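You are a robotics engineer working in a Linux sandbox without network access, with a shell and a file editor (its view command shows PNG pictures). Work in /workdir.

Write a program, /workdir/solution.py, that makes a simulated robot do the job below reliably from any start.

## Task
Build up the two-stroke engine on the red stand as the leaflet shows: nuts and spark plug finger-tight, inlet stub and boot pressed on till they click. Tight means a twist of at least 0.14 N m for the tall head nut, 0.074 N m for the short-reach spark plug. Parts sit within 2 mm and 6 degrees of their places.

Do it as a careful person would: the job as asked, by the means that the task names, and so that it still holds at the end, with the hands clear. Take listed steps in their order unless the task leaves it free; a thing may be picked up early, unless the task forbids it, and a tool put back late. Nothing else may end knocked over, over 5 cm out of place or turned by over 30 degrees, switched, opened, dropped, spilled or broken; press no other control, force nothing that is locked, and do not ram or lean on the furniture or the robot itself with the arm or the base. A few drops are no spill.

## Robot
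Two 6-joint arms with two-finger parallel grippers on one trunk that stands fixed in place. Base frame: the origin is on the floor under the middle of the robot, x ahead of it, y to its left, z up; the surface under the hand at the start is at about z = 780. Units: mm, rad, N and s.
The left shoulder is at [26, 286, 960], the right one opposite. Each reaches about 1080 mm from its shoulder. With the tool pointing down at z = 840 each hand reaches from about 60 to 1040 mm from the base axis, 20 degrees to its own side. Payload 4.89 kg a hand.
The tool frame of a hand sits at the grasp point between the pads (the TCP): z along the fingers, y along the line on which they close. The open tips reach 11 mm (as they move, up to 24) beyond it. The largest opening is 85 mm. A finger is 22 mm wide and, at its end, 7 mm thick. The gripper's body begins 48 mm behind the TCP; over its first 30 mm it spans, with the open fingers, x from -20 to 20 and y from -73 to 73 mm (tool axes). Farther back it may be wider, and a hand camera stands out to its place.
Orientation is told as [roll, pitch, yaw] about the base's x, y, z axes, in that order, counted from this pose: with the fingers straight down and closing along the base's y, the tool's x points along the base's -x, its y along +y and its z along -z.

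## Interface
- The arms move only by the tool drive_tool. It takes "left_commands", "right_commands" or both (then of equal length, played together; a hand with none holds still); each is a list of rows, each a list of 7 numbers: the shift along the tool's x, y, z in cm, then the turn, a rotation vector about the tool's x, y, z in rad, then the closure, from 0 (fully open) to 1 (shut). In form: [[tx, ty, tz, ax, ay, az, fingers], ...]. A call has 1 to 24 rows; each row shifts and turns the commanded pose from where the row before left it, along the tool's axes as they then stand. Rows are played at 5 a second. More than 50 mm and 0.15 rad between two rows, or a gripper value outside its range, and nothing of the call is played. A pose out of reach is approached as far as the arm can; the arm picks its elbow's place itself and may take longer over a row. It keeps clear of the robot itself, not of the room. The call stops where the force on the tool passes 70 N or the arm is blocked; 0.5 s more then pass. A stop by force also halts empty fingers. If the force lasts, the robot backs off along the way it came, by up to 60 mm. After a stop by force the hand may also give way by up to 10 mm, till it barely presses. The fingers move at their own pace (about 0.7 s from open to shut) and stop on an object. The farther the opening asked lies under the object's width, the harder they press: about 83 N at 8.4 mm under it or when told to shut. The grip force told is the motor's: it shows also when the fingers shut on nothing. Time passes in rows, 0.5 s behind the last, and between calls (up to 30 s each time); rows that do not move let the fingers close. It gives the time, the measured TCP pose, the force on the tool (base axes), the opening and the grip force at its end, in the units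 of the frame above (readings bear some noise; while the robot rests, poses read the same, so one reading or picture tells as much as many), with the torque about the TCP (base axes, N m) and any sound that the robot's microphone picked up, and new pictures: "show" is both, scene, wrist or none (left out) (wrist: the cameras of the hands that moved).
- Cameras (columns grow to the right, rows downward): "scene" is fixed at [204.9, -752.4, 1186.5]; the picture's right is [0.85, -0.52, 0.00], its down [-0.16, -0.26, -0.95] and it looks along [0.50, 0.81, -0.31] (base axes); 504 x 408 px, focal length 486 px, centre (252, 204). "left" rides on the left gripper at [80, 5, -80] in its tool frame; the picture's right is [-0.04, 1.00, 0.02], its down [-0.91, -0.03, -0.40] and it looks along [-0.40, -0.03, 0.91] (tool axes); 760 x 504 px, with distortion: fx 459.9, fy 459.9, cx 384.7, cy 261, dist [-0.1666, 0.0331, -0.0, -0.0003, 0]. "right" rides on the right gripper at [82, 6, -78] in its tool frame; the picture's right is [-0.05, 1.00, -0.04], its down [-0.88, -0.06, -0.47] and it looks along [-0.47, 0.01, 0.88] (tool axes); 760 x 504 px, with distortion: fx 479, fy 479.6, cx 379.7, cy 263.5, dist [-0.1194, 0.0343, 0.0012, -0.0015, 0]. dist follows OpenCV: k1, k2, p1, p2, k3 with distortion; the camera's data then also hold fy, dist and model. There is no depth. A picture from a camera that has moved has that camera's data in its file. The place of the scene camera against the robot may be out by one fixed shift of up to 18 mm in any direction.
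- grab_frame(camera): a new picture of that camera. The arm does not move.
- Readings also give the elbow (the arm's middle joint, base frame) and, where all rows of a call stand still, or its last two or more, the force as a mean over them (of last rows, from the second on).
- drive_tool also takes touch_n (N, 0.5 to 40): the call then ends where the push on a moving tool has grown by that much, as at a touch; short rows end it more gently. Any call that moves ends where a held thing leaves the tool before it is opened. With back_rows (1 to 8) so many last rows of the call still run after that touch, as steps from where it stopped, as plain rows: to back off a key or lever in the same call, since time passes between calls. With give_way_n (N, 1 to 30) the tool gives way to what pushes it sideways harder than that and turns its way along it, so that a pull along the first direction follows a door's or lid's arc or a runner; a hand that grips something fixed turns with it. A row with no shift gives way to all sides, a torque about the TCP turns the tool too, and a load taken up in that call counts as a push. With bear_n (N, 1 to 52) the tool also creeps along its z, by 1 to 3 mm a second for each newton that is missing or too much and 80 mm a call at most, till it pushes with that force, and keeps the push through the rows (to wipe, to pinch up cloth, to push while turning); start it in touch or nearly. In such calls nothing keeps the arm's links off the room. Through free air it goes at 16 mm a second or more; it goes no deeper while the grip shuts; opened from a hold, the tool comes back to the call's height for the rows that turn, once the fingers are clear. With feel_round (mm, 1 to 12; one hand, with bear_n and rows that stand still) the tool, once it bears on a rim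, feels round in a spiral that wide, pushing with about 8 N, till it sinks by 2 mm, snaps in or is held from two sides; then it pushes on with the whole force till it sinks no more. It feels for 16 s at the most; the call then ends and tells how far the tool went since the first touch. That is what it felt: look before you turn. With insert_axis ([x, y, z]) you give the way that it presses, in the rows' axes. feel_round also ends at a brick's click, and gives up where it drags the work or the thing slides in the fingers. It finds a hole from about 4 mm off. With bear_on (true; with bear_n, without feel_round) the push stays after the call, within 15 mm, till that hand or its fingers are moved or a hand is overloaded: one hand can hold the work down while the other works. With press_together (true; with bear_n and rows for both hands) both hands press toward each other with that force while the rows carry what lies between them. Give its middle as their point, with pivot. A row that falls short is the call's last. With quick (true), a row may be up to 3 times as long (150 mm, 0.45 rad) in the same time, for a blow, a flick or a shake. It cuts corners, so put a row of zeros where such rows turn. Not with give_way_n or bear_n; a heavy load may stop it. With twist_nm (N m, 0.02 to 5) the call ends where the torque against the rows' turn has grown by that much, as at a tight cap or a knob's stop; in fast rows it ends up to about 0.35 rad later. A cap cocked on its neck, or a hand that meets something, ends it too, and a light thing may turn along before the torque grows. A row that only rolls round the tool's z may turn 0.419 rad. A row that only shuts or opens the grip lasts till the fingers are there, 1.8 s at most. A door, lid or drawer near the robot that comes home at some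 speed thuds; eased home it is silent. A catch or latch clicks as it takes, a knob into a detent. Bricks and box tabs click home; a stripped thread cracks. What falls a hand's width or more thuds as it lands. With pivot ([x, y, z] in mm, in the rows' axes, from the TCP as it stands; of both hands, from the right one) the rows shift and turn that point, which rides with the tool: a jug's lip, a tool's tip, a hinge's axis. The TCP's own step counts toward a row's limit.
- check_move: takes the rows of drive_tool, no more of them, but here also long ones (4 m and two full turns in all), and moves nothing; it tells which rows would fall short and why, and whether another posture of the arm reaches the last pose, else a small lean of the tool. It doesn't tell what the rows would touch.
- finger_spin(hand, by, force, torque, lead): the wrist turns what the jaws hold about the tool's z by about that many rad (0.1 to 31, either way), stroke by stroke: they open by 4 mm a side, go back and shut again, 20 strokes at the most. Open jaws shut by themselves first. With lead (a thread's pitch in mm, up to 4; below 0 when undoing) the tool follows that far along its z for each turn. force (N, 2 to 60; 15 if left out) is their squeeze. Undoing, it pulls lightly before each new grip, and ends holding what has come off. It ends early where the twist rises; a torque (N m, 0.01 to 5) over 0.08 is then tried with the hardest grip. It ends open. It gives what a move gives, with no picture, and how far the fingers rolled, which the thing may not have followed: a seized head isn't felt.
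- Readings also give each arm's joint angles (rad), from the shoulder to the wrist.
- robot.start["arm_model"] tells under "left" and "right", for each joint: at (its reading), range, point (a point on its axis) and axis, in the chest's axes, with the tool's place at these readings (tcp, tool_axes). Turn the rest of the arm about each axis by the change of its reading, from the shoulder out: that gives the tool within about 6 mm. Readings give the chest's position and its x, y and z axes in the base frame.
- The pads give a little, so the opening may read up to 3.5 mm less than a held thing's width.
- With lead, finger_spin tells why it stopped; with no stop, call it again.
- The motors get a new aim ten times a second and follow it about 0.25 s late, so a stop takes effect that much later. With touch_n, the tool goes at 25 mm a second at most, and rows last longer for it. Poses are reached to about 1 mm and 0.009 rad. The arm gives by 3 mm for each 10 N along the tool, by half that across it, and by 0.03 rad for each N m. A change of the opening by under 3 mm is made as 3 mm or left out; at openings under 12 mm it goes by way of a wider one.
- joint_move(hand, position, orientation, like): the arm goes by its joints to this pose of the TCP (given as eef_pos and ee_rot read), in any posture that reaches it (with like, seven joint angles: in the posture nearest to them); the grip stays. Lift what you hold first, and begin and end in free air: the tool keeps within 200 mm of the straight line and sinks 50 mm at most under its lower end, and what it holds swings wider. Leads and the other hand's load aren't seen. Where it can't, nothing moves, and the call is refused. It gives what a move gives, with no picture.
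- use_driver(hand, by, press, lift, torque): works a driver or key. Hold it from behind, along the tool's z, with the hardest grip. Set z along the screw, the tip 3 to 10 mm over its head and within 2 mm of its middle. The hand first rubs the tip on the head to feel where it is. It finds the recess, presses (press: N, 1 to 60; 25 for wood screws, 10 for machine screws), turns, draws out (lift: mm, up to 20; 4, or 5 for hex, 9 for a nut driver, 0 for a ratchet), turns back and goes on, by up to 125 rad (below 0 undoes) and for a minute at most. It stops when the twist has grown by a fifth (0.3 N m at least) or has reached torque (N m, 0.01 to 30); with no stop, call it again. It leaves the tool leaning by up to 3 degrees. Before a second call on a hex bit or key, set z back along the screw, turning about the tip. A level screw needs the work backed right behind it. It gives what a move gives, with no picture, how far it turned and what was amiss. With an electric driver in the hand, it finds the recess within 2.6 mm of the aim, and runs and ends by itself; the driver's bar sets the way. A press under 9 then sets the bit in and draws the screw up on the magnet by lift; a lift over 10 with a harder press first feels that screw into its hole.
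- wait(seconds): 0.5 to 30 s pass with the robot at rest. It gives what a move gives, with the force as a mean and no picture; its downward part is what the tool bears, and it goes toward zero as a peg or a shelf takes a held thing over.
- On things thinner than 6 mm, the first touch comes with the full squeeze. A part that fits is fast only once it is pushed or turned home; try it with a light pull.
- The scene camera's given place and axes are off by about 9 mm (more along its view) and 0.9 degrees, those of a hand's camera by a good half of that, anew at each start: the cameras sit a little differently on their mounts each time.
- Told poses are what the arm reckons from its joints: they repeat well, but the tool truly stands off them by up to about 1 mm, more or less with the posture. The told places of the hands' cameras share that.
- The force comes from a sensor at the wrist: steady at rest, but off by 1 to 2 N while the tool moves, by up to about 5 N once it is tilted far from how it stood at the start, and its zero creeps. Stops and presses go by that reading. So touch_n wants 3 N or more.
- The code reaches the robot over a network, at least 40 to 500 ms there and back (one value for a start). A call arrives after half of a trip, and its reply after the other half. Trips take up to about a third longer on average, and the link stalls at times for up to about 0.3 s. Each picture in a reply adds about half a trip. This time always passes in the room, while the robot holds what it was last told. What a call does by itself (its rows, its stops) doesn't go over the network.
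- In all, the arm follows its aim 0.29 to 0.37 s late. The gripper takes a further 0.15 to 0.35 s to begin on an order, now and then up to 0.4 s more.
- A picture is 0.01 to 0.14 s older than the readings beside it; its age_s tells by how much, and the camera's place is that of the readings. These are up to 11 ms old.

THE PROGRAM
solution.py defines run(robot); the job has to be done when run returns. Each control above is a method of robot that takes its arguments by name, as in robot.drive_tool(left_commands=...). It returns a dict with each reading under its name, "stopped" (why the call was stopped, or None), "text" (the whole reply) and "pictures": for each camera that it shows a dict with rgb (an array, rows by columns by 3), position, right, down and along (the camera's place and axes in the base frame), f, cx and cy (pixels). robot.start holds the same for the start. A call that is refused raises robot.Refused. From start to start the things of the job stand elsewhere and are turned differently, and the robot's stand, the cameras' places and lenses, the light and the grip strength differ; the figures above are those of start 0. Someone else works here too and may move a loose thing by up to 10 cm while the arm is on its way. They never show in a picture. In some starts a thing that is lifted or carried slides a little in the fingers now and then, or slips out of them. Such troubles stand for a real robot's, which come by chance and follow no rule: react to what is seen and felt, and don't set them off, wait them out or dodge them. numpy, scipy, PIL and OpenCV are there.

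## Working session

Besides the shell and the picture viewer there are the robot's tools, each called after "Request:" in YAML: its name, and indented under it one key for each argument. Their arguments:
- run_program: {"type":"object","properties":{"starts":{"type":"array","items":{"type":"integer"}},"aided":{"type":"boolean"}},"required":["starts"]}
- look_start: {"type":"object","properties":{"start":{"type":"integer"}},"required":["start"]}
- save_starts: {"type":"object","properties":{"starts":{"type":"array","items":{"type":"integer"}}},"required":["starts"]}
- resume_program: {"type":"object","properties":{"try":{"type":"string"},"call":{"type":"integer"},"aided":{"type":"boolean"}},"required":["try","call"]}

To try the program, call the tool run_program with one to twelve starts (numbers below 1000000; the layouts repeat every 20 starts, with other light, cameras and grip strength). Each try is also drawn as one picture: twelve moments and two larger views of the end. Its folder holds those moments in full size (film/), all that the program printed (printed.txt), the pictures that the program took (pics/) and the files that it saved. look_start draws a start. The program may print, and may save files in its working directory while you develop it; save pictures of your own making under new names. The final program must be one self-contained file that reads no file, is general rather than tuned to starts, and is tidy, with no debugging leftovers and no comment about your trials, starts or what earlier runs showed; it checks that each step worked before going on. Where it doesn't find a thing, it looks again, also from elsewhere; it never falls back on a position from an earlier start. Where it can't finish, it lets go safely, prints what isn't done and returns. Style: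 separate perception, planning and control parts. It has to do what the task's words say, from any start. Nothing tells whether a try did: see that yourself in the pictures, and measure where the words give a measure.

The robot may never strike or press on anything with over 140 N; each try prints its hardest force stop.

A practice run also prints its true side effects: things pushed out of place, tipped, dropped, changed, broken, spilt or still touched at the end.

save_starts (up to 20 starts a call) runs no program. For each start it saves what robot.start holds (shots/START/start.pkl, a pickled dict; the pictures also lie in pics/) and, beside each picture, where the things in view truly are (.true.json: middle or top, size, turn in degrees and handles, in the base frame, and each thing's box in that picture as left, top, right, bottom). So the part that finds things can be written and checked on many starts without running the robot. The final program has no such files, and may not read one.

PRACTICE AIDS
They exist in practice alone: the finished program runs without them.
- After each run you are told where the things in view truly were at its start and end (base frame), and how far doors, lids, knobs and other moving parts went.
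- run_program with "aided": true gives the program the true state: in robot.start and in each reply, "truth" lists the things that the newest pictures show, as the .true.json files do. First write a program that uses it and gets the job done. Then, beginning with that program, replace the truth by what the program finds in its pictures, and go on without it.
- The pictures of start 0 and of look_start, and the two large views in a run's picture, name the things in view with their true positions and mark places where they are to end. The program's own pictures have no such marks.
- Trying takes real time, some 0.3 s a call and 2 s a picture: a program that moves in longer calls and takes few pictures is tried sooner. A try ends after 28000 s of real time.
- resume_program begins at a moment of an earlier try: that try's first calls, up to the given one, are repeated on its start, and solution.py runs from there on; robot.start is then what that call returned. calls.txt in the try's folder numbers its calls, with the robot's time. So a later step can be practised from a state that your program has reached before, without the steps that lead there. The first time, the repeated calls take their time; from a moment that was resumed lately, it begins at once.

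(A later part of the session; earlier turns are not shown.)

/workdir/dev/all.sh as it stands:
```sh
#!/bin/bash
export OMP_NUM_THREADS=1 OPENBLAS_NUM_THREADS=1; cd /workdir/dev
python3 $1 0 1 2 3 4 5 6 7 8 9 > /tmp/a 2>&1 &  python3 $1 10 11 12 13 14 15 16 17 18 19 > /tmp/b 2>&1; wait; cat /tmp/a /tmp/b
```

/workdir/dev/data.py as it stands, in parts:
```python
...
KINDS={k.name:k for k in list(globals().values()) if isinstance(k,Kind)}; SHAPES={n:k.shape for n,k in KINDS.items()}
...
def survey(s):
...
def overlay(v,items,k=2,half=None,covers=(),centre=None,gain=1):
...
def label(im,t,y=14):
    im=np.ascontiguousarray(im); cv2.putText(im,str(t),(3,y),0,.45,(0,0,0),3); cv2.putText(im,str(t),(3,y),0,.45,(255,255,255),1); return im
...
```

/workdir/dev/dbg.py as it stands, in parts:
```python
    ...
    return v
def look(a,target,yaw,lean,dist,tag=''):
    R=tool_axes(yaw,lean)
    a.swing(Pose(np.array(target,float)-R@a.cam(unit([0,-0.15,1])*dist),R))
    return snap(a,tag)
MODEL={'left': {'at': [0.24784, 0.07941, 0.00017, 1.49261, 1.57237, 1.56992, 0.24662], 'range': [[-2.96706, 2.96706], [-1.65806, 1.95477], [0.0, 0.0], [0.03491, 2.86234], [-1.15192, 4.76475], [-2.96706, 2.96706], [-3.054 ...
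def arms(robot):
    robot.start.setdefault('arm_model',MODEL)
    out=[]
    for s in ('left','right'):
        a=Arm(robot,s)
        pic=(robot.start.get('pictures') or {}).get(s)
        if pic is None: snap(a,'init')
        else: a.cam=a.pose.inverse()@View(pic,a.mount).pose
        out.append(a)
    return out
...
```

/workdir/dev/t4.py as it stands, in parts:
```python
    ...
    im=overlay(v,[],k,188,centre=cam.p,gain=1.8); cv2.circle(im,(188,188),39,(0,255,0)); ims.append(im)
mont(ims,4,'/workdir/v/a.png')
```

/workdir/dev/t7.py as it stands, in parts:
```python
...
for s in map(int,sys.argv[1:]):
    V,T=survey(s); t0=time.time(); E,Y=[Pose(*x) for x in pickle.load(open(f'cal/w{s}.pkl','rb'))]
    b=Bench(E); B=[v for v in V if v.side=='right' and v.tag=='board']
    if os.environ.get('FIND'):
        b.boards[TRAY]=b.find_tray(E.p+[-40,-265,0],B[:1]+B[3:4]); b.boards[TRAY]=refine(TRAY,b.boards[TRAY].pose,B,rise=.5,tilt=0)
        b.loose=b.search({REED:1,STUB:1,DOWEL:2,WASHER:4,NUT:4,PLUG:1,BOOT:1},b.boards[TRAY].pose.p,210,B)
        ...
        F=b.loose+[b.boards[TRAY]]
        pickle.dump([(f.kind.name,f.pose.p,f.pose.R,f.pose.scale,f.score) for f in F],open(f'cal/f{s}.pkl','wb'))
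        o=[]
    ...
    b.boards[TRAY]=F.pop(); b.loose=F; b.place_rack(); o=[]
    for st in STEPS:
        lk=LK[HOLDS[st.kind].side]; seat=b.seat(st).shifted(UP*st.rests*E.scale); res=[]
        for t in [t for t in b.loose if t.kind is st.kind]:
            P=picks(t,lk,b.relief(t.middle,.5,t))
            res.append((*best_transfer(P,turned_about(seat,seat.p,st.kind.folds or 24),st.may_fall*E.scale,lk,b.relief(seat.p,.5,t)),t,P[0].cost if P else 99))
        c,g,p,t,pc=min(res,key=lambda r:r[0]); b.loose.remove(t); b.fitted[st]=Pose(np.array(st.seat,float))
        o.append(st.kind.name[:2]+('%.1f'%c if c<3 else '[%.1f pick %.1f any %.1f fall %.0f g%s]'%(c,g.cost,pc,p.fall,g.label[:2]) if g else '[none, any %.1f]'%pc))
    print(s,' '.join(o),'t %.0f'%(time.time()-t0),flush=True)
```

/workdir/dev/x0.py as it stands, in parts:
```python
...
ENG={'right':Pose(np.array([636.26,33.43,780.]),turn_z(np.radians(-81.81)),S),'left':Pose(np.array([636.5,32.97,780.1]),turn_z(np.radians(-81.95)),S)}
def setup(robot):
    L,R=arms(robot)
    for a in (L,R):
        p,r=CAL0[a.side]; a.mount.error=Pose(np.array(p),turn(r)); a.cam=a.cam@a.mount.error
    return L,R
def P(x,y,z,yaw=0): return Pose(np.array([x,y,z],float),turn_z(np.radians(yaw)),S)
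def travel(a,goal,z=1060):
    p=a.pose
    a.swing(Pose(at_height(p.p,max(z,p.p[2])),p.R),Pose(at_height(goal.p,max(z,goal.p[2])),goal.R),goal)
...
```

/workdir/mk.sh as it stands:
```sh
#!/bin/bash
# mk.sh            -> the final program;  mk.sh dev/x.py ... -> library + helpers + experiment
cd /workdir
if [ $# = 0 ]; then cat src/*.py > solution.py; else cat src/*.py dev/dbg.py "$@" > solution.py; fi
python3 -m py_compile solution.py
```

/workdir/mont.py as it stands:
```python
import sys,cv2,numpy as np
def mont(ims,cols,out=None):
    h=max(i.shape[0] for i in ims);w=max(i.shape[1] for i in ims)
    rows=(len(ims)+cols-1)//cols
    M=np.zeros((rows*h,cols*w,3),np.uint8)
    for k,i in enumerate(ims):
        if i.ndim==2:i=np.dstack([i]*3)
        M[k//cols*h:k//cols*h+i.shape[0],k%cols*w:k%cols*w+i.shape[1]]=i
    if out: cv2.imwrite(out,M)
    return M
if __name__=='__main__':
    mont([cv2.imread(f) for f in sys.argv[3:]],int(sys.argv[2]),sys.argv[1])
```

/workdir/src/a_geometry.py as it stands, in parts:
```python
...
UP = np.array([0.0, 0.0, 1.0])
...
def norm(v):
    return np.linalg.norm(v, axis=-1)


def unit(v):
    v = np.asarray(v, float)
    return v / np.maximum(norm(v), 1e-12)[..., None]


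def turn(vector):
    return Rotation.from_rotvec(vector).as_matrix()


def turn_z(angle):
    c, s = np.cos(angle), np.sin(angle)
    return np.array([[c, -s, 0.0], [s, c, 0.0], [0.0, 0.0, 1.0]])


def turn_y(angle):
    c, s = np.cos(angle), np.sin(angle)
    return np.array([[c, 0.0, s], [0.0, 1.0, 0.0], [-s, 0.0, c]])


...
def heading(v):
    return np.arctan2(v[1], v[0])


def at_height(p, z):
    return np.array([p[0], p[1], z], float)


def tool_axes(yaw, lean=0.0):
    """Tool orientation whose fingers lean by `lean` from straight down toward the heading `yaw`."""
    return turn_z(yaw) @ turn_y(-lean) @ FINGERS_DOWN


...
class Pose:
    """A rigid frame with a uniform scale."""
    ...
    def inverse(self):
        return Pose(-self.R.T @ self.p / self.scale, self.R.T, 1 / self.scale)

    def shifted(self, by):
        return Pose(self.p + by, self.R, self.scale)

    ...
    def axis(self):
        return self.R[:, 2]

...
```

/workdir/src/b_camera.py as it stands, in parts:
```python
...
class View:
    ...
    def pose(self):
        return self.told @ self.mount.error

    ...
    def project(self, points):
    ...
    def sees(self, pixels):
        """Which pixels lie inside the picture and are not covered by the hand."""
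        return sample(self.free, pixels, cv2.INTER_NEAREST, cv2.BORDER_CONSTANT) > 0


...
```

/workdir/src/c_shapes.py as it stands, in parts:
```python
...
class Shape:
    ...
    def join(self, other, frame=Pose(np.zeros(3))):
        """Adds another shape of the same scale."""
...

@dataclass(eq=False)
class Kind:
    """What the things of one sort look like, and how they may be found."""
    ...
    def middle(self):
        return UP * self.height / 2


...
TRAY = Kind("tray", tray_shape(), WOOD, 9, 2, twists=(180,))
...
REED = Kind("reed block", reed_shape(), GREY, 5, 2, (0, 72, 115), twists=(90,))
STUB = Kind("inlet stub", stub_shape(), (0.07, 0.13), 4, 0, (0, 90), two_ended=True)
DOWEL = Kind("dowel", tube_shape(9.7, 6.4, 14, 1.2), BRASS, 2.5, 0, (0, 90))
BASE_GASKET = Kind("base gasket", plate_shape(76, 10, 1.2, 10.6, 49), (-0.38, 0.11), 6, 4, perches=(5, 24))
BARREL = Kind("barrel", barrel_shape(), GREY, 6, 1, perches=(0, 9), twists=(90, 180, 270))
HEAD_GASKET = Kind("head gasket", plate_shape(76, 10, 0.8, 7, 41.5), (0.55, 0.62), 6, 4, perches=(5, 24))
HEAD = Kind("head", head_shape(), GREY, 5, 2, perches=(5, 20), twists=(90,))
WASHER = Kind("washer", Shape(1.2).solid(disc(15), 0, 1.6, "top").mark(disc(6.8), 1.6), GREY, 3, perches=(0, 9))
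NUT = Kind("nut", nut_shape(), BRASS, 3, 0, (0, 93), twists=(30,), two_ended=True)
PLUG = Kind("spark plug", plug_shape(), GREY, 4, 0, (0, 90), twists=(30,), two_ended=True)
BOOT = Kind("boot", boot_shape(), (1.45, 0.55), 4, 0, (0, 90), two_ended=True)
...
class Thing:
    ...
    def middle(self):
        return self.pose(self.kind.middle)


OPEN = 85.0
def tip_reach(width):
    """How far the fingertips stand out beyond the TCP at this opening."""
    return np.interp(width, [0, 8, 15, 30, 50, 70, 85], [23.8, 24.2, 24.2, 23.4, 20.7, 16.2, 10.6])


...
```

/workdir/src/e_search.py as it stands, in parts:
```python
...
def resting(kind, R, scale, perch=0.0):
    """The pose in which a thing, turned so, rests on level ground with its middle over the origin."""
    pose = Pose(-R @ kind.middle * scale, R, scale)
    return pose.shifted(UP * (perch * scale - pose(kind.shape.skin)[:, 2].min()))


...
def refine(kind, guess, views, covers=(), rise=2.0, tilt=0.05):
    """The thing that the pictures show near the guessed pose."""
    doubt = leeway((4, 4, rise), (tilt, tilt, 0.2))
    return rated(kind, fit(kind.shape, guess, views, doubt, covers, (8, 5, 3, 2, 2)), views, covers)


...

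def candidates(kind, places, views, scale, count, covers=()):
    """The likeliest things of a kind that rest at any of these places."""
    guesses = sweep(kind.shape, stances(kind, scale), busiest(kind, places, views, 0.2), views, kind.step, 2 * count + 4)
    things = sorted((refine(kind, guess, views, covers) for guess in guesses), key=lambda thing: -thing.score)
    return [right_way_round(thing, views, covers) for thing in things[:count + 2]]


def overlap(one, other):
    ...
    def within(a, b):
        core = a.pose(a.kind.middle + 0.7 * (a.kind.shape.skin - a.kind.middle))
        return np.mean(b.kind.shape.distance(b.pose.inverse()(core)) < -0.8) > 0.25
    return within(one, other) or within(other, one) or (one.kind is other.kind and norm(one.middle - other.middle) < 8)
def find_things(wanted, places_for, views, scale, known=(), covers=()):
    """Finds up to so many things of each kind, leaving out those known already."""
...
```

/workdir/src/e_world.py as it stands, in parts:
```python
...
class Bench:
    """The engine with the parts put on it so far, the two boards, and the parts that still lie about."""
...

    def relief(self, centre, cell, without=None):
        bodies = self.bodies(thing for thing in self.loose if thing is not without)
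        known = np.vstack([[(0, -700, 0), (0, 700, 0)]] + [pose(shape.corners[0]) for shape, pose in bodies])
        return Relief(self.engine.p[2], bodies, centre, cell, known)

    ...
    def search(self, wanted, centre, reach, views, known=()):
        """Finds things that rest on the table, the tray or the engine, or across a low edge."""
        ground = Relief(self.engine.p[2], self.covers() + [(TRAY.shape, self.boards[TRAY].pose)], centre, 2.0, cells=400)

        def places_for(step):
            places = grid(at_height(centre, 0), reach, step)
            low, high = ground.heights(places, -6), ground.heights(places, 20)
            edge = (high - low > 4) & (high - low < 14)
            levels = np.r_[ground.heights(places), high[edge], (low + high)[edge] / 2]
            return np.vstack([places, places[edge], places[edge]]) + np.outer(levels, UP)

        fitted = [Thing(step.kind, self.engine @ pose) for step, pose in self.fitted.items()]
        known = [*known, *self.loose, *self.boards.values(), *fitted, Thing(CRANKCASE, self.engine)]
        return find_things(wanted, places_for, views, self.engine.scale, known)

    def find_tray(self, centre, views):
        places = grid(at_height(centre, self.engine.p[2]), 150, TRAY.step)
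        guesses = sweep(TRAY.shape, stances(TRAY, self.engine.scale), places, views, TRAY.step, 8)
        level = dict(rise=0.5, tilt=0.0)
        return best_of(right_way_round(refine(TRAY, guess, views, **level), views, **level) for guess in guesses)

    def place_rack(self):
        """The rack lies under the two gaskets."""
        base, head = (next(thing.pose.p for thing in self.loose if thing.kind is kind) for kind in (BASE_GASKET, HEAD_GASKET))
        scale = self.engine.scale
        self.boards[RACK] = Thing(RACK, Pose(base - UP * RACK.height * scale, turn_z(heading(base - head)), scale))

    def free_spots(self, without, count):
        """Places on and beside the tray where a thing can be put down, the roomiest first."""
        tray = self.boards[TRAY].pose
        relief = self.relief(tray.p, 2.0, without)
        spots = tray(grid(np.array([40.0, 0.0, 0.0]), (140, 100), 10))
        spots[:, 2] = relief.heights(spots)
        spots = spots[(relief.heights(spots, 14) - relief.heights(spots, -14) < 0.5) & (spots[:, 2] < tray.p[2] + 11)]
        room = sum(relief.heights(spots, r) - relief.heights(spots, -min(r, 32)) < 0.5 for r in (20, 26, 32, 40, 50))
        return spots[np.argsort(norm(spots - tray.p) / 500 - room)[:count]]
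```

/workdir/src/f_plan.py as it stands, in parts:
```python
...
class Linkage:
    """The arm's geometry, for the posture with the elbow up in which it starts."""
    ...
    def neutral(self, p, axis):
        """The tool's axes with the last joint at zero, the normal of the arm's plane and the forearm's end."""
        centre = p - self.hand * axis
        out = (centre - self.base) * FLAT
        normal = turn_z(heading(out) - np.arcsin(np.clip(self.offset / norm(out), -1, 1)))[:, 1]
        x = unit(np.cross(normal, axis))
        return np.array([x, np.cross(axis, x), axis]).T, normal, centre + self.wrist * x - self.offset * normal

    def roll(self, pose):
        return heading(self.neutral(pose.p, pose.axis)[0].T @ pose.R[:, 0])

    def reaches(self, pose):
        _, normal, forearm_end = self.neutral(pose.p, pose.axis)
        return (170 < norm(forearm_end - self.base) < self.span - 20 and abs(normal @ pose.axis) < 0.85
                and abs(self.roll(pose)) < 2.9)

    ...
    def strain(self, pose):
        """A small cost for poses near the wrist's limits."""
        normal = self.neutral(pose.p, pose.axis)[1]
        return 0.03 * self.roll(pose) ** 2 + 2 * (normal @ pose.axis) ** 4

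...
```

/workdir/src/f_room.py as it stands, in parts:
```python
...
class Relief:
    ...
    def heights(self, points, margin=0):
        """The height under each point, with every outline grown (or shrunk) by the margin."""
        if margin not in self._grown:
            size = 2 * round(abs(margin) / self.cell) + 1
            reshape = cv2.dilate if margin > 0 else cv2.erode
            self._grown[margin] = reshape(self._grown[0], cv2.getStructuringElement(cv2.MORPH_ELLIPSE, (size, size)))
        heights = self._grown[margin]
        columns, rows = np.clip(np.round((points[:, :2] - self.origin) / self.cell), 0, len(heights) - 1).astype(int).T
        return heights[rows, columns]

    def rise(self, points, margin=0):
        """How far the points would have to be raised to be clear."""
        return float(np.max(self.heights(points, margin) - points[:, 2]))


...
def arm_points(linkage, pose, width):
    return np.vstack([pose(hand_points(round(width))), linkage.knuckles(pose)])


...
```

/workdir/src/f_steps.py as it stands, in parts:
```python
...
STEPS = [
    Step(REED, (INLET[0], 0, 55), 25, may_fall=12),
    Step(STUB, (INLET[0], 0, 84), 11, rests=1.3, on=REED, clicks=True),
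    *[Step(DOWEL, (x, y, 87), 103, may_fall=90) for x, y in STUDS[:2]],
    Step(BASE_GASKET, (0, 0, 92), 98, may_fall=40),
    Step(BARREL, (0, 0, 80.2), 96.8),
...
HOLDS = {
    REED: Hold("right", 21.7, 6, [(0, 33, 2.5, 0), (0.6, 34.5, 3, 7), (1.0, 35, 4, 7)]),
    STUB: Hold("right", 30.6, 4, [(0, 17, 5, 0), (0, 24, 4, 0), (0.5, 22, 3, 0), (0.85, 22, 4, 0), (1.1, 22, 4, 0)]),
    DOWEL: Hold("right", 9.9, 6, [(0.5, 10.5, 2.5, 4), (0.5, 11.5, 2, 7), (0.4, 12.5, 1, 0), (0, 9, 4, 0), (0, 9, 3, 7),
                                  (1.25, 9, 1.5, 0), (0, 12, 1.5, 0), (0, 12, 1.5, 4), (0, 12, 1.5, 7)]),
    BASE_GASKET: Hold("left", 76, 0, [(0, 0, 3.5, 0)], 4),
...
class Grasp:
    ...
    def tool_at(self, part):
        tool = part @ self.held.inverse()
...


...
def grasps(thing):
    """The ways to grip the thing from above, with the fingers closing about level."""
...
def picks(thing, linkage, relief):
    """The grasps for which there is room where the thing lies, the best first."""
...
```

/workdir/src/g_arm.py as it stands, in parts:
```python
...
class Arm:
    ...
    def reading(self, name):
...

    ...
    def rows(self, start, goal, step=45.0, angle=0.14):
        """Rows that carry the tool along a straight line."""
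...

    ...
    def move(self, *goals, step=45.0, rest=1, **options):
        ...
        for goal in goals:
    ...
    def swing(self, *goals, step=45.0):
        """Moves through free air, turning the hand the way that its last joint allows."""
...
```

```bash
cd /workdir/dev && cat > t8.py <<'E'
from data import *
exec(open('dbg.py').read().split('def arms')[0].split('def look')[1].split('\n',4)[4])
LK={k:Linkage(MODEL[k],np.array([0,0,960.])) for k in MODEL}
ims=[]
for s in range(20):
    V,T=survey(s); F=[Thing(KINDS[n],Pose(p,R,k),c) for n,p,R,k,c in pickle.load(open(f'cal/f{s}.pkl','rb'))]; E,Y=[Pose(*x) for x in pickle.load(open(f'cal/w{s}.pkl','rb'))]
    b=Bench(E); b.boards[TRAY]=F.pop(); order=[st.kind for st in STEPS]; b.loose=sorted(F,key=lambda f:order.index(f.kind)); b.place_rack()
    while b.loose:
        t=b.loose.pop(0); lk=LK[HOLDS[t.kind].side]; r=b.relief(t.middle,.5); P=picks(t,lk,r)
        if not P or P[0].cost>6:
            G=list(grasps(t)); rs=[r.rise(arm_points(lk,g.tool_at(t.pose),g.width+4.5),0) for g in G if lk.reaches(g.tool_at(t.pose))]
            v=max([v for v in V if v.sees(v.project(t.middle[None]))[0]],key=lambda v:unit(v.pose.p-t.middle)[2]-norm(v.pose.p-t.middle)/1500)
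            im=label(overlay(v,[(t.kind.shape,t.pose)],2.2*norm(t.middle-v.pose.p)/v.focal[0],100),'%d t%.0f z%.1f c%.0f'%(s,np.degrees(t.pose.tilt),t.middle[2]-E.p[2],P[0].cost if P else -1))
            ims.append(label(im,'n%d/%d rise %.1f'%(len(rs),len(G),min(rs+[99])),192))
mont(ims,7,'/workdir/v/a.png')
E
python3 t8.py
```

```text
(no output)
```

View /workdir/v/a.png

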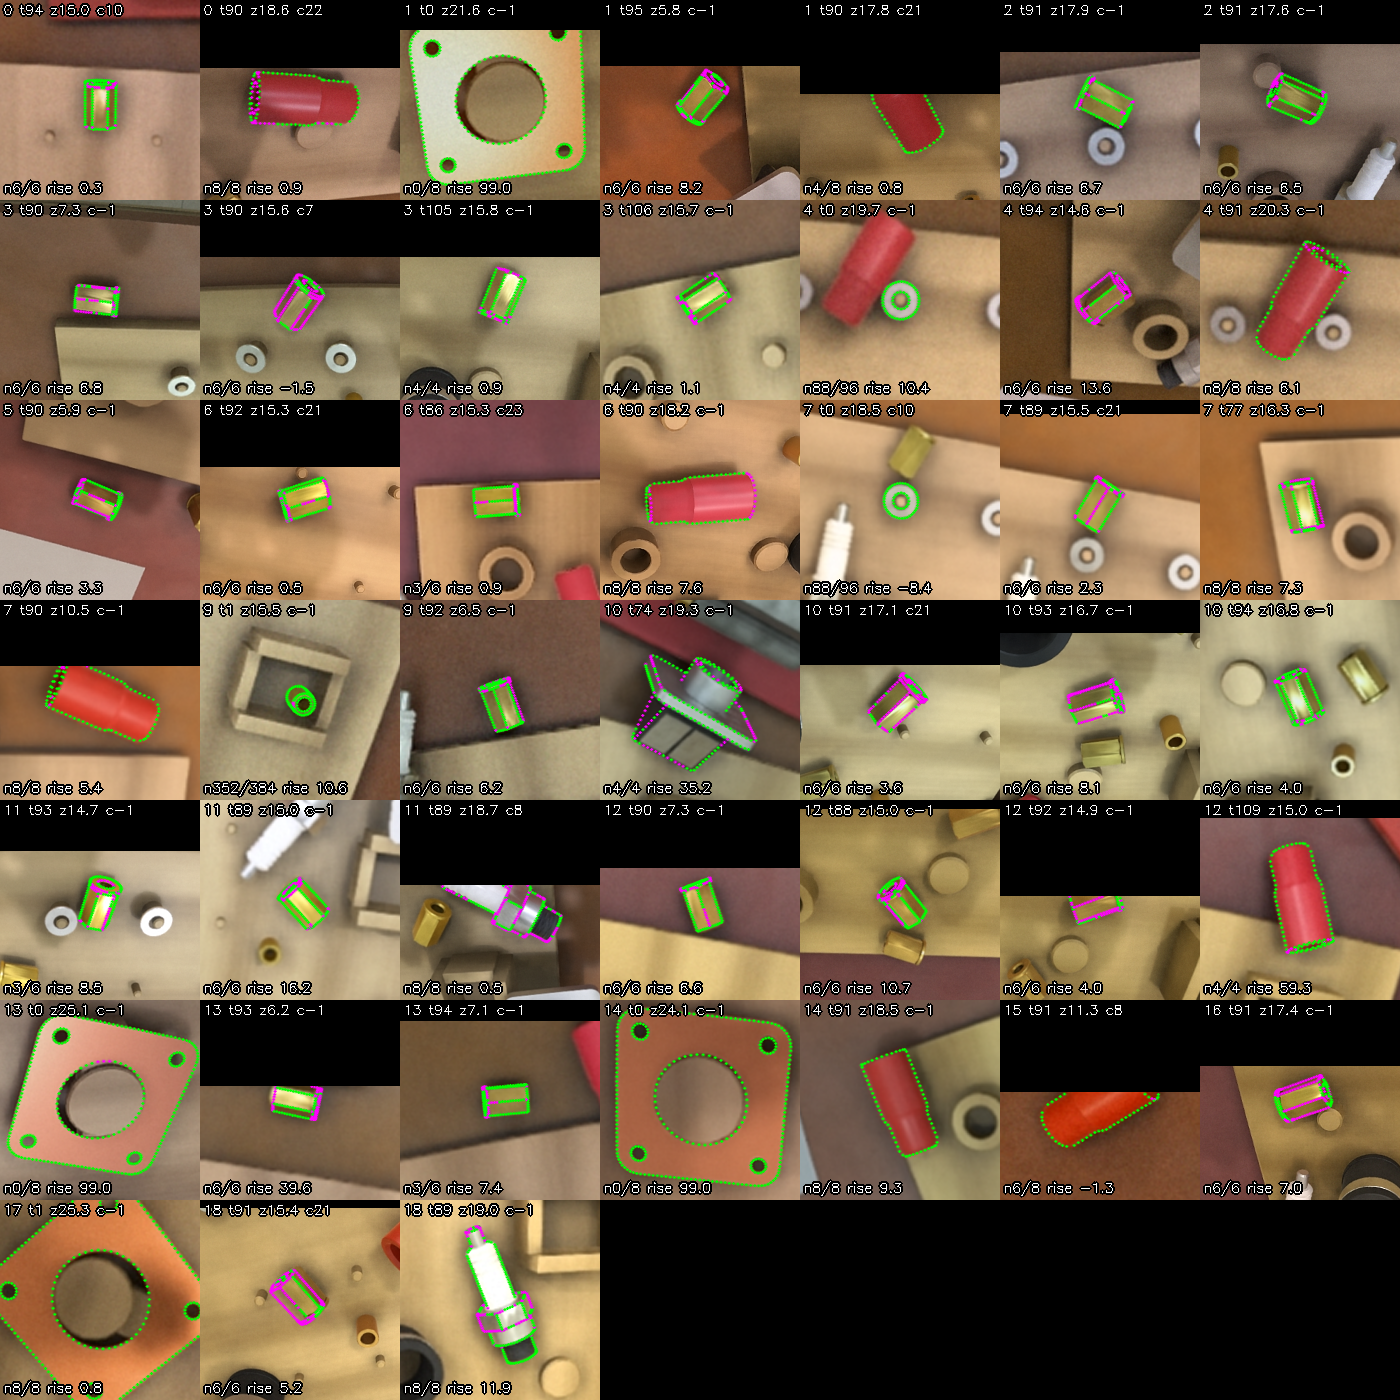

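```bash
cd /workdir
cat > dev/x2.py <<'E'
def run(robot):
    L,R=setup(robot)
    L.swing(Pose(np.array([330,480,1250.]),tool_axes(0)))
    for p in [(293,378,825),(275,400,825),(260,420,825),(240,420,825),(293,378,1000),(763,-96,1020),(763,-96,1040)]:
        g=Pose(np.array(p,float),tool_axes(0)); r=robot.check_move(left_commands=L.rows(L.pose,g,150))
        fe=L.linkage.neutral(g.p,g.axis)[2]; print(p,round(norm(fe-L.linkage.base)),round(L.linkage.span),r['text'][:260].replace('\n',' '))
    E=ENG['right']; top=E([28,-28,190]); out=E.R@[0,-1,0]
    A=tool_axes(heading(out)+np.pi/2)
    R.asked_width=0
    travel(R,Pose(top+out*24+UP*40,A))
    for d,x in [(3,0),(5,0),(7,0),(9,0),(12,0),(16,0),(22,0),(30,0),(9,10),(16,10),(9,12.5),(16,12.5)]:
        g=Pose(top+out*21+UP*(23.8-d)+A[:,0]*x,A); R.move(g); R.move(g)
        R.move(R.pose.shifted(-out*14),step=.6,touch_n=2.5,rest=0)
        e=R.pose.p-top; print('depth %.1f x %.1f thick %.1f'%(23.8-e[2],e@A[:,0],e@out-2.84),R.reading('force'),bool(R.reply['stopped']))
        R.move(g)
    R.move(R.pose.shifted(UP*60))
E
./mk.sh dev/x0.py dev/x2.py
```

```text
(no output)
```

Request:
run_program:
  starts: [0]

```text
start 0: the program ran to its end; ended at 104 s after 59 calls; force stops 0; side effects: none; picture: runs/019_start0/film.png
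truly, at the start (base frame, mm): reed valve block middle [718.0, -296.0, 807.0], turned 49.0 degrees; green base gasket middle [505.0, 196.0, 805.0], turned -84.0 degrees; finned cylinder barrel middle [694.0, 203.0, 827.0], turned 115.0 degrees; copper head gasket middle [492.0, 323.0, 805.0], turned -73.0 degrees; cylinder head middle [610.0, 332.0, 812.0], turned -160.0 degrees; hollow dowel middle [523.0, -208.0, 795.0], turned -127.0 degrees; head washer middle [541.0, -138.0, 798.0], turned 108.0 degrees; hollow dowel middle [731.0, -113.0, 795.0], turned -176.0 degrees; head washer middle [544.0, -180.0, 798.0], turned 67.0 degrees; head washer middle [547.0, -222.0, 798.0], turned 98.0 degrees; head washer middle [549.0, -262.0, 798.0], turned 91.0 degrees; rubber inlet stub middle [614.0, -338.0, 795.0], turned 27.0 degrees; tall head nut middle [668.0, -314.0, 794.0], turned -6.0 degrees; tall head nut middle [607.0, -119.0, 795.0], turned -170.0 degrees; tall head nut middle [754.0, -249.0, 795.0], turned -152.0 degrees; tall head nut middle [665.0, -173.0, 795.0], turned -114.0 degrees
truly, at the end (base frame, mm): reed valve block middle [718.0, -296.0, 807.0], turned 49.0 degrees; green base gasket middle [505.0, 196.0, 805.0], turned -84.0 degrees; finned cylinder barrel middle [694.0, 203.0, 827.0], turned 115.0 degrees; copper head gasket middle [492.0, 323.0, 805.0], turned -73.0 degrees; cylinder head middle [610.0, 332.0, 812.0], turned -160.0 degrees; hollow dowel middle [523.0, -208.0, 795.0], turned -127.0 degrees; head washer middle [541.0, -138.0, 798.0], turned 108.0 degrees; hollow dowel middle [731.0, -113.0, 795.0], turned -176.0 degrees; head washer middle [544.0, -180.0, 798.0], turned 67.0 degrees; head washer middle [547.0, -222.0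, 798.0], turned 98.0 degrees; head washer middle [549.0, -262.0, 798.0], turned 91.0 degrees; rubber inlet stub middle [614.0, -338.0, 795.0], turned 27.0 degrees; tall head nut middle [668.0, -314.0, 794.0], turned -6.0 degrees; tall head nut middle [607.0, -119.0, 795.0], turned -170.0 degrees; tall head nut middle [754.0, -249.0, 795.0], turned -152.0 degrees; tall head nut middle [665.0, -173.0, 795.0], turned -114.0 degrees
(293, 378, 825) 143 817 left hand would fall short: row 3 (row 3: the arm would meet the robot's body; short by 14.0 mm and 0.0 rad; no clear posture reaches the last pose from here; it does with the tool turned by [-0.192, 0.192, 0.0] rad about the base axes)
(275, 400, 825) 127 817 left hand would fall short: row 3 (row 3: the arm would meet the robot's body; short by 32.0 mm and 0.0 rad; no clear posture reaches the last pose from here; it does with the tool turned by [-0.192, 0.192, 0.0] rad about the base axes)
(260, 420, 825) 117 817 left hand would fall short: row 3 (row 3: the arm would meet the robot's body; short by 41.0 mm and 0.0 rad; no clear posture reaches the last pose from here; it does with the tool turned by [-0.192, 0.192, 0.0] rad about the base axes)
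(240, 420, 825) 109 817 left hand would fall short: row 2, 3 (row 2: the arm would meet the robot's body; short by 6.0 mm and 0.0 rad; no clear posture reaches the last pose from here; it does with the tool turned by [0.0, 0.262, 0.0] rad about the base axes)
(293, 378, 1000) 298 817 every row is in reach
(763, -96, 1020) 819 817 every row is in reach
(763, -96, 1040) 827 817 left hand would fall short: row 6 (row 6: joint 3 at its end (1 is at the shoulder); short by 12.0 mm and 0.0 rad; no clear posture reaches the last pose from here; it does with the tool turned by [-0.192, -0.192, 0.0] rad about the base axes)
depth 2.2 x 0.4 thick 5.2 [-1.2  0.   0.5] True
depth 5.2 x 0.3 thick 5.8 [-1.2  0.3  0.5] True
depth 6.4 x 0.2 thick 9.3 [-0.5  0.3  0.1] True
depth 8.9 x -0.3 thick 10.8 [-1.1 -0.3  0.3] True
depth 12.3 x -0.0 thick 12.1 [-0.6  0.   0.3] True
depth 16.2 x 0.2 thick 11.9 [-0.9 -0.1  0.7] True
depth 22.3 x 0.2 thick 11.9 [-0.6  0.   0.2] True
depth 30.6 x -0.5 thick 12.0 [-1.5  0.2  0.2] True
depth 9.1 x 9.7 thick 8.3 [-0.4 -0.2 -0.1] True
depth 15.8 x 10.7 thick 5.8 [-0.6  0.6  0.4] True
depth 8.7 x 12.1 thick 5.3 [-1.3 -0.1 -0.2] True
depth 15.9 x 13.0 thick 4.8 [-1.7  0.8  0.6] False
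```

```bash
cd /workdir
python3 - <<'E'
s=open('src/f_plan.py').read()
s=s.replace("170 < norm(forearm_end - self.base) < self.span - 20","168 < norm(forearm_end - self.base) < self.span - 4")
s=s.replace('''        """A small cost for poses near the wrist's limits."""
        normal = self.neutral(pose.p, pose.axis)[1]
        return 0.03 * self.roll(pose) ** 2 + 2 * (normal @ pose.axis) ** 4''','''        """A small cost for poses near the joints' limits."""
        _, normal, forearm_end = self.neutral(pose.p, pose.axis)
        stretch = max(0.0, norm(forearm_end - self.base) - self.span + 60) / 30
        return 0.03 * self.roll(pose) ** 2 + 2 * (normal @ pose.axis) ** 4 + stretch ** 2''')
open('src/f_plan.py','w').write(s)

s=open('src/f_steps.py').read()
a=s.index('@dataclass\nclass Hold:')
s=s[:a]+'''@dataclass(frozen=True)
class Grip:
    """A way to hold a part, told by a spot on its axis (or in its wall) that comes between the pads."""
    width: float
    angle: float                # between the fingers and the axis; the camera is on the low side if above 0
    height: float               # of the spot over the part's foot
    past: float                 # how far the tips go past the spot
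    aside: float                # how far the spot lies toward the camera
    cost: float
    sides: int = 24             # from how many sides round the axis it can be taken
    wall: float = 0.0           # the spot's distance from the axis
    endwise: bool = False       # whether the pads press on the part's two ends


def grips(width, angles, heights, pasts, asides=(0,), cost=0.0, wall=0.0, **rest):
    """Every mix of these choices, with the camera on either side. Later choices cost more."""
    found = []
    for choice in product(*map(enumerate, (angles, heights, pasts, asides))):
        ranks, (angle, height, past, aside) = zip(*choice)
        for sign in (1, -1):
            extra = 0.5 * sum(ranks) + 0.3 * (sign * angle < 0)
            found.append(Grip(width, sign * angle, height, past, sign * aside, cost + extra, wall=sign * wall, **rest))
    return list(dict.fromkeys(found))


ACROSS = np.pi / 2
GRIPS = {
    REED: grips(21.7, [0], [33], [2.5]) + grips(21.7, [0.6, 1.0], [35], [3.5], [7], 1.0)
    + grips(46, [0, 0.6, 0.9, 1.25, 2.0], [27], [4], [0, 7], 1.5, sides=2),
    STUB: grips(30.6, [0], [17, 24], [5], [0, 6]) + grips(30.6, [0.5, 0.85, 1.1], [22], [4], cost=1.0)
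    + grips(30.6, [ACROSS, 2.3], [16], [4], cost=2.0) + grips(32, [ACROSS], [16], [0], cost=2.0, endwise=True),
    DOWEL: grips(9.9, [0.5], [10.5, 11.5], [2.5], [4, 7]) + grips(9.9, [0], [9, 12], [3], [0, 7], 1.0)
    + grips(9.9, [1.25, ACROSS], [9], [1.5], cost=1.0) + grips(14, [ACROSS], [7], [1], [0, 7], 2.0, endwise=True),
    BASE_GASKET: grips(76, [0], [0], [3.5], sides=4) + grips(76, [0.25], [0], [4.5], cost=1.5, sides=4),
    BARREL: grips(24.4, [0], [59], [4], sides=4, wall=29.8) + grips(24.4, [0.3], [66], [4], cost=1.5, sides=4, wall=29.8),
    HEAD_GASKET: grips(76, [0], [0], [3], sides=4) + grips(76, [0.25], [0], [4], cost=1.0, sides=4),
    HEAD: grips(22.9, [0], [17], [4], sides=2, wall=30.8) + grips(22.9, [0.3], [19], [4], cost=1.5, sides=2, wall=30.8),
    WASHER: grips(15, [0], [0], [2], [0, 4, 7]) + grips(15, [0], [0], [0], cost=3.0),
    NUT: grips(14, [0, 0.5], [14], [5, 2], [0, 7]) + grips(14, [1.07, 1.25], [13, 15.5], [1])
    + grips(14, [ACROSS], [10], [1.5], [0, 8, -8, 13, -13], 1.0) + grips(14, [2.07, 2.3], [7], [1], cost=1.5)
    + grips(20, [ACROSS], [10], [1, -2.5], [0, 7], 1.5, endwise=True),
    PLUG: grips(12.4, [0], [46], [6]) + grips(12.4, [1.07, 0.85, 1.25], [42, 47], [4, 1.5])
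    + grips(12.4, [ACROSS], [40], [2], [0, 8], 1.5) + grips(23, [ACROSS], [22], [3], [0, 7, -7], 2.0)
    + grips(61, [ACROSS], [30.5], [3], [0, 7], 3.0, endwise=True),
    BOOT: grips(19, [0], [38], [6]) + grips(19, [1.07, 0.85, 1.25], [33, 37], [4, 1.5])
    + grips(20.6, [ACROSS, 2.07, 2.3], [20, 10, 32], [3], cost=1.5) + grips(44, [ACROSS], [22], [2], [0, 7], 2.0, endwise=True),
}
SQUEEZE = {STUB: 4, BOOT: 4, HEAD_GASKET: 3, BARREL: 9, HEAD: 9, REED: 6, DOWEL: 6, WASHER: 6, NUT: 7, PLUG: 6}
CRAMP = {7: 0.0, 4: 0.3, 2.5: 0.8, 1.5: 2.0, 0.5: 5.0, 0: 9.0, -1.5: 20.0}   # cost of having so many mm to spare


@dataclass
class Grasp:
    grip: Grip
    held: Pose                  # the part in the tool's frame
    cost: float
    opening: float = OPEN

    @property
    def width(self):
        return self.grip.width * self.held.scale

    def tool_at(self, part):
        tool = part @ self.held.inverse()
        return Pose(tool.p, tool.R)


@dataclass
class Placing:
    part: Pose
    fall: float                 # how far over that pose the fingers have to let go
    cost: float


@dataclass
class Transfer:
    cost: float = np.inf
    thing: Thing = None
    grasp: Grasp = None
    placing: Placing = None
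    to_seat: bool = True


def cheapest(options, default=None):
    return min(options, key=lambda option: option.cost, default=default)


def grasps(thing):
    """The ways to grip the thing from above with the fingers closing about level, the best first."""
    pose, found = thing.pose, []
    for grip in GRIPS[thing.kind]:
        first = heading(pose.R[2]) if grip.sides > 4 else 0.0
        for k in range(grip.sides):
            R = tool_axes(first + 2 * np.pi * k / grip.sides, grip.angle) @ turn_z(ACROSS * grip.endwise)
            _, closing, down = (pose.R @ R)[2]
            if abs(closing) < 0.36 and down < -0.6:
                spot = (UP * grip.height + grip.wall * R[:, 1]) * pose.scale
                tool = Pose(spot - R @ [grip.aside, 0, tip_reach(grip.width * pose.scale) - grip.past], R)
                cost = grip.cost + 12 * abs(closing) + 3 * (1 + down) * grip.endwise
                found.append(Grasp(grip, replace(tool.inverse(), scale=pose.scale), cost))
    return sorted(found, key=lambda grasp: grasp.cost)


def with_room(grasp, thing, linkage, relief):
    """The grasp with the opening that fits where the thing lies, and what that costs; None if there is no room."""
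    tool, found = grasp.tool_at(thing.pose), []
    if linkage.reaches(tool):
        shut = arm_points(linkage, tool, grasp.width)
        for gap, extra in ((8, 0.0), (4, 0.8)):
            opening = min(grasp.width + gap, OPEN)
            points = arm_points(linkage, tool, opening)
            for margin, cramp in CRAMP.items():
                if relief.rise(points, margin) < 0.6 and relief.rise(shut, min(margin, 0)) < 0.6:
                    found.append(replace(grasp, opening=opening, cost=grasp.cost + extra + cramp + linkage.strain(tool)))
                    break
    return cheapest(found)


def placings(grasp, poses, may_fall, linkage, relief):
    """Those of the poses to which the part can be taken when it is held so."""
    for pose in poses:
        tool = grasp.tool_at(pose)
        above = tool.shifted(UP * (relief.heights(pose.p[None], 40)[0] + 15 - pose.p[2]))
        if linkage.reaches(tool) and linkage.reaches(above):
            points = arm_points(linkage, tool, min(grasp.width + 7, OPEN))
            strain = linkage.strain(above) + 10 * max(0.0, tool.axis[2] + 0.4)
            for margin in (7, 4, 2.5, 1.5):
                fall = max(0.0, relief.rise(points, margin))
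                if fall <= may_fall + 0.6:
                    yield Placing(pose, fall, CRAMP[margin] + 0.12 * fall + strain)


def turned_about(pose, middle, count):
    """The pose, turned in so many even steps about the upright through a point."""
    turns = [turn_z(2 * np.pi * k / count) for k in range(count)]
    return [Pose(middle - R @ middle, R) @ pose for R in turns]


class Planner:
    """Chooses, for one step and one arm, which thing to take, how, and where to."""

    def __init__(self, bench, step, linkage):
        self.bench, self.step, self.linkage = bench, step, linkage
        seat = bench.seat(step).shifted(UP * step.rests * bench.engine.scale)
        self.seats = turned_about(seat, seat.p, step.kind.folds or 24)
        self.relief = bench.relief(seat.p, 0.5)
        self._placings = {}

    def placing(self, grasp):
        return cheapest(placings(grasp, self.seats, self.step.may_fall * self.bench.engine.scale, self.linkage, self.relief))

    def direct(self, thing, relief):
        """The best way to take the thing straight to its seat."""
        best = Transfer()
        for grasp in grasps(thing):
            key = (grasp.grip, tuple(grasp.held.R[0].round(2)) if thing.kind.folds else None)
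            if grasp.cost >= best.cost:
                break
            if key not in self._placings:
                self._placings[key] = self.placing(grasp)
            placing = self._placings[key]
            grasp = placing and grasp.cost + placing.cost < best.cost and with_room(grasp, thing, self.linkage, relief)
            if grasp and grasp.cost + placing.cost < best.cost:
                best = Transfer(grasp.cost + placing.cost, thing, grasp)
        return replace(best, placing=self.placing(best.grasp)) if best.grasp else best

    def detour(self, thing):
        """The best way to move the thing to a free spot, from which it is easier to take."""
        kind, relief = thing.kind, self.bench.relief(thing.middle, 0.5, thing)
        options = sorted(filter(None, (with_room(grasp, thing, self.linkage, relief) for grasp in grasps(thing))),
                         key=lambda grasp: grasp.cost)
        tilt = min(np.radians(kind.tilts), key=lambda tilt: abs(tilt - thing.pose.tilt))
        best = Transfer()
        for grasp, (spot, crowding) in product(options[:4], self.bench.free_spots(thing, 3)):
            side = grasp.held.R[2] if grasp.grip.angle else -thing.pose.R[2]
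            rest = resting(kind, turn_y(tilt) @ turn_z(-heading(side)), thing.pose.scale).shifted(spot)
            for placing in placings(grasp, turned_about(rest, spot, 8), 1.5, self.linkage, relief):
                cost = 2.0 + grasp.cost + crowding + placing.cost
                if cost < best.cost and kind is self.step.kind:
                    cost += self.direct(Thing(kind, placing.part), relief).cost
                if cost < best.cost:
                    best = Transfer(cost, thing, grasp, placing, to_seat=False)
        return best

    def choose(self):
        things = [thing for thing in self.bench.loose if thing.kind is self.step.kind]
        best = cheapest([self.direct(thing, self.bench.relief(thing.middle, 0.5, thing)) for thing in things], Transfer())
        if best.cost > 4.5 and len(self.step.kind.tilts) > 1:
            best = cheapest([best, *map(self.detour, things)])
        if best.cost > 6:
            best = cheapest([best, *(self.clearing(thing, other) for thing in things for other in self.bench.loose
                                     if 0 < norm(other.middle - thing.middle) < 70 and len(other.kind.tilts) > 1)])
        return best

    def clearing(self, thing, other):
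        """Moves another thing out of the way of the one that is wanted."""
        freed = self.direct(thing, self.bench.relief(thing.middle, 0.5, thing, other))
        if freed.cost > 4.5:
            return Transfer()
        detour = self.detour(other)
        return replace(detour, cost=detour.cost + freed.cost)


'''
open('src/f_steps.py','w').write(s)

s=open('src/e_world.py').read()
s=s.replace("def relief(self, centre, cell, without=None):","def relief(self, centre, cell, *without):").replace("if thing is not without)","if thing not in without)")
s=s.replace('''        return spots[np.argsort(norm(spots - tray.p) / 500 - room)[:count]]''','''        crowding, found = 0.4 * (5 - room) + norm(spots - without.middle) / 1000, []
        for k in np.argsort(crowding):
            if len(found) < count and all(norm(spots[k] - spot) > 35 for spot, _ in found):
                found.append((spots[k], crowding[k]))
        return found''').replace("the roomiest first.","each with how crowded it is.")
s=s.replace('''        return find_things(wanted, places_for, views, self.engine.scale, known)''','''        found = find_things(wanted, places_for, views, self.engine.scale, known)
        return [grounded(thing, ground.heights(thing.middle[None])[0], views) for thing in found]''')
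s=s.replace("level = dict(rise=0.5, tilt=0.0)","level = dict(rise=0.0, tilt=0.0)")
open('src/e_world.py','w').write(s)

s=open('src/e_search.py').read()
s=s.replace('''def candidates(''','''def grounded(thing, ground_z, views):
    """The thing at rest on level ground, unless the pictures clearly show it otherwise."""
    kind, pose = thing.kind, thing.pose
    tilt = min(np.radians(kind.tilts), key=lambda tilt: abs(tilt - pose.tilt))
    R = turn(unit(np.cross(UP, pose.axis)) * (tilt - pose.tilt)) @ pose.R
    rest = resting(kind, R, pose.scale).shifted(at_height(thing.middle, ground_z))
    level = refine(kind, rest, views, rise=0.02, tilt=0.001)
    if kind.height > 20 or abs(rest(kind.middle)[2] - thing.middle[2]) > 3:
        level = refine(kind, Pose(thing.middle - R @ kind.middle * pose.scale, R, pose.scale), views, tilt=0.0)
    return level if level.score > 0.88 * thing.score else thing


def candidates(''')
s=s.replace("< -0.8) > 0.25","< -1) > 0.35").replace("kind.step, 2 * count + 4)","kind.step, 3 * count + 4)")
open('src/e_search.py','w').write(s)
s=open('src/c_shapes.py').read()
s=s.replace("(0, 93)","(0, 90)")
open('src/c_shapes.py','w').write(s)
s=open('src/f_room.py').read()
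s=s.replace("cv2.getStructuringElement(cv2.MORPH_ELLIPSE, (size, size))","cv2.getStructuringElement(form, (size, size))").replace("            reshape = cv2","            form = cv2.MORPH_ELLIPSE if size < 60 else cv2.MORPH_RECT\n            reshape = cv2")
open('src/f_room.py','w').write(s)

s=open('dev/t7.py').read()
s=s.replace("rise=.5,","rise=0,")
s=s[:s.index("    for st in STEPS:")]+'''    for st in STEPS:
        lk=LK['left' if st.kind.radius>40 else 'right']
        for k in range(4):
            t=Planner(b,st,lk).choose()
            if t.to_seat: break
            t.thing.pose=t.placing.part; g=t.grasp.grip; o.append('(%s %.1f/%.1f a%.1f%s)'%(t.thing.kind.name[:2],t.cost,t.grasp.cost,g.angle,'E'*g.endwise))
        b.fitted[st]=Pose(np.array(st.seat,float))
        if t.thing: b.loose.remove(t.thing); g=t.grasp
        if t.cost>3 or (st.kind.radius>40 and g.grip.angle): o.append(st.kind.name[:6]+('[%.1f/%.1f f%.0f a%.2f]'%(t.cost,g.cost,t.placing.fall,g.grip.angle) if t.thing else '[NONE]'))
    print(s,' '.join(o),'t %.0f'%(time.time()-t0),flush=True)
'''
open('dev/t7.py','w').write(s)
E
FIND=1 dev/all.sh t7.py 2>&1 | sed -E 's/TR.*DO/DO/; s/WA.*NU/NU/; s/SP.*HE/HE/' | tail -22 | paste - -
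```

```text
0 DO 72 18? NU 55 55 54 50 HE 41 t 38	1 DO 57 54? NU 51 55 55 51 HE 64 t 29
2 DO 71 64 NU 52 56 53 49 HE 68 t 34	3 DO 62 53 NU 50 54 52 51 HE 62 t 35
4 DO 55 46 NU 45 44 41 37 HE 63 t 34	5 DO 67 61 NU 58 49 49? 54 HE 59 t 28
6 DO 63? 59 NU 61 60? 58? 58 HE 69 t 30	7 DO 57 54 NU 54 51 49 47 HE 55 t 32
8 DO 65 63 NU 51 50 47 45 HE 64 t 31	9 DO 63 47 NU 56 54 53 49 HE 43 t 33
10 DO 62 59? NU 54 53 51 49 HE 62 t 32	11 DO 56 50 NU 56 54 54 52 HE 65 t 31
12 DO 64 51 NU 50 46 45 44 HE 63 t 37	13 DO 54 54 NU 52 50 46 42 HE 53 t 33
14 DO 67 67 NU 53 50 49 46 HE 60 t 34	15 DO 63 59 NU 54 54 52 54 HE 63 t 32
16 DO 71 58 NU 52 52 47 29? HE 60 t 39	17 DO 71 64 NU 59 58 57 49 HE 60 t 28
18 DO 65 42 NU 52 52 52 49 HE 55 t 28	19 DO 52 48 NU 48 48 39 45 HE 64 t 38
```

```bash
cd /workdir && dev/all.sh t7.py | tail -22
```

```text
0 nut[3.1/2.2 f1 a1.25] t 11
1 head g[1.6/1.2 f3 a0.25] (nu 4.1/2.0 a1.6E) (bo 4.1/1.8 a-1.6) t 13
2 (nu 3.8/1.7 a2.1) (nu 4.1/1.9 a1.6E) t 14
3 (nu 3.6/1.3 a1.6) (nu 4.3/2.2 a-1.6E) t 12
4 (nu 4.0/1.9 a1.6E) (bo 4.3/2.1 a1.6E) t 14
5 (nu 4.1/1.9 a-1.6E) t 9
6 (nu 3.7/1.6 a1.6E) (nu 3.7/1.5 a1.6E) (bo 4.0/1.9 a1.6) t 16
7 (sp 4.0/0.2 a1.1) (nu 3.5/1.3 a1.6) (nu 4.1/1.8 a-1.6E) (nu 4.1/2.0 a1.6E) boot[3.8/3.8 f0 a1.07] t 25
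8 (nu 4.0/1.8 a1.6) t 10
9 dowel[NONE] t 12
10 (re 6.5/3.0 a1.2) (nu 3.2/1.0 a1.6) (nu 3.9/1.8 a-1.6E) (nu 3.1/1.1 a1.6) t 23
11 (nu 4.2/2.1 a1.6E) (nu 5.8/3.6 a1.6) t 13
12 dowel[4.4/0.5 f29 a0.50] (nu 3.2/1.0 a1.6) (nu 4.2/2.0 a1.6) (nu 4.6/2.3 a-1.6E) (bo 4.2/1.9 a1.6) t 20
13 head g[1.6/1.2 f3 a0.25] (nu 4.0/1.9 a1.6E) (nu 5.2/2.8 a1.6E) t 14
14 head g[1.6/1.3 f2 a-0.25] (bo 4.1/2.0 a1.6E) t 11
15 (nu 4.9/2.7 a1.6E) boot[3.6/3.6 f0 a1.07] t 10
16 (do 4.6/1.9 a0.0) (nu 4.2/2.0 a1.6E) t 21
17 base g[4.5/0.0 f10 a0.00] barrel[2.4/2.4 f0 a0.30] head g[NONE] head[1.9/1.6 f0 a0.30] t 8
18 (nu 3.8/1.7 a1.6E) (sp 5.1/3.0 a1.6E) t 15
19  t 8
```

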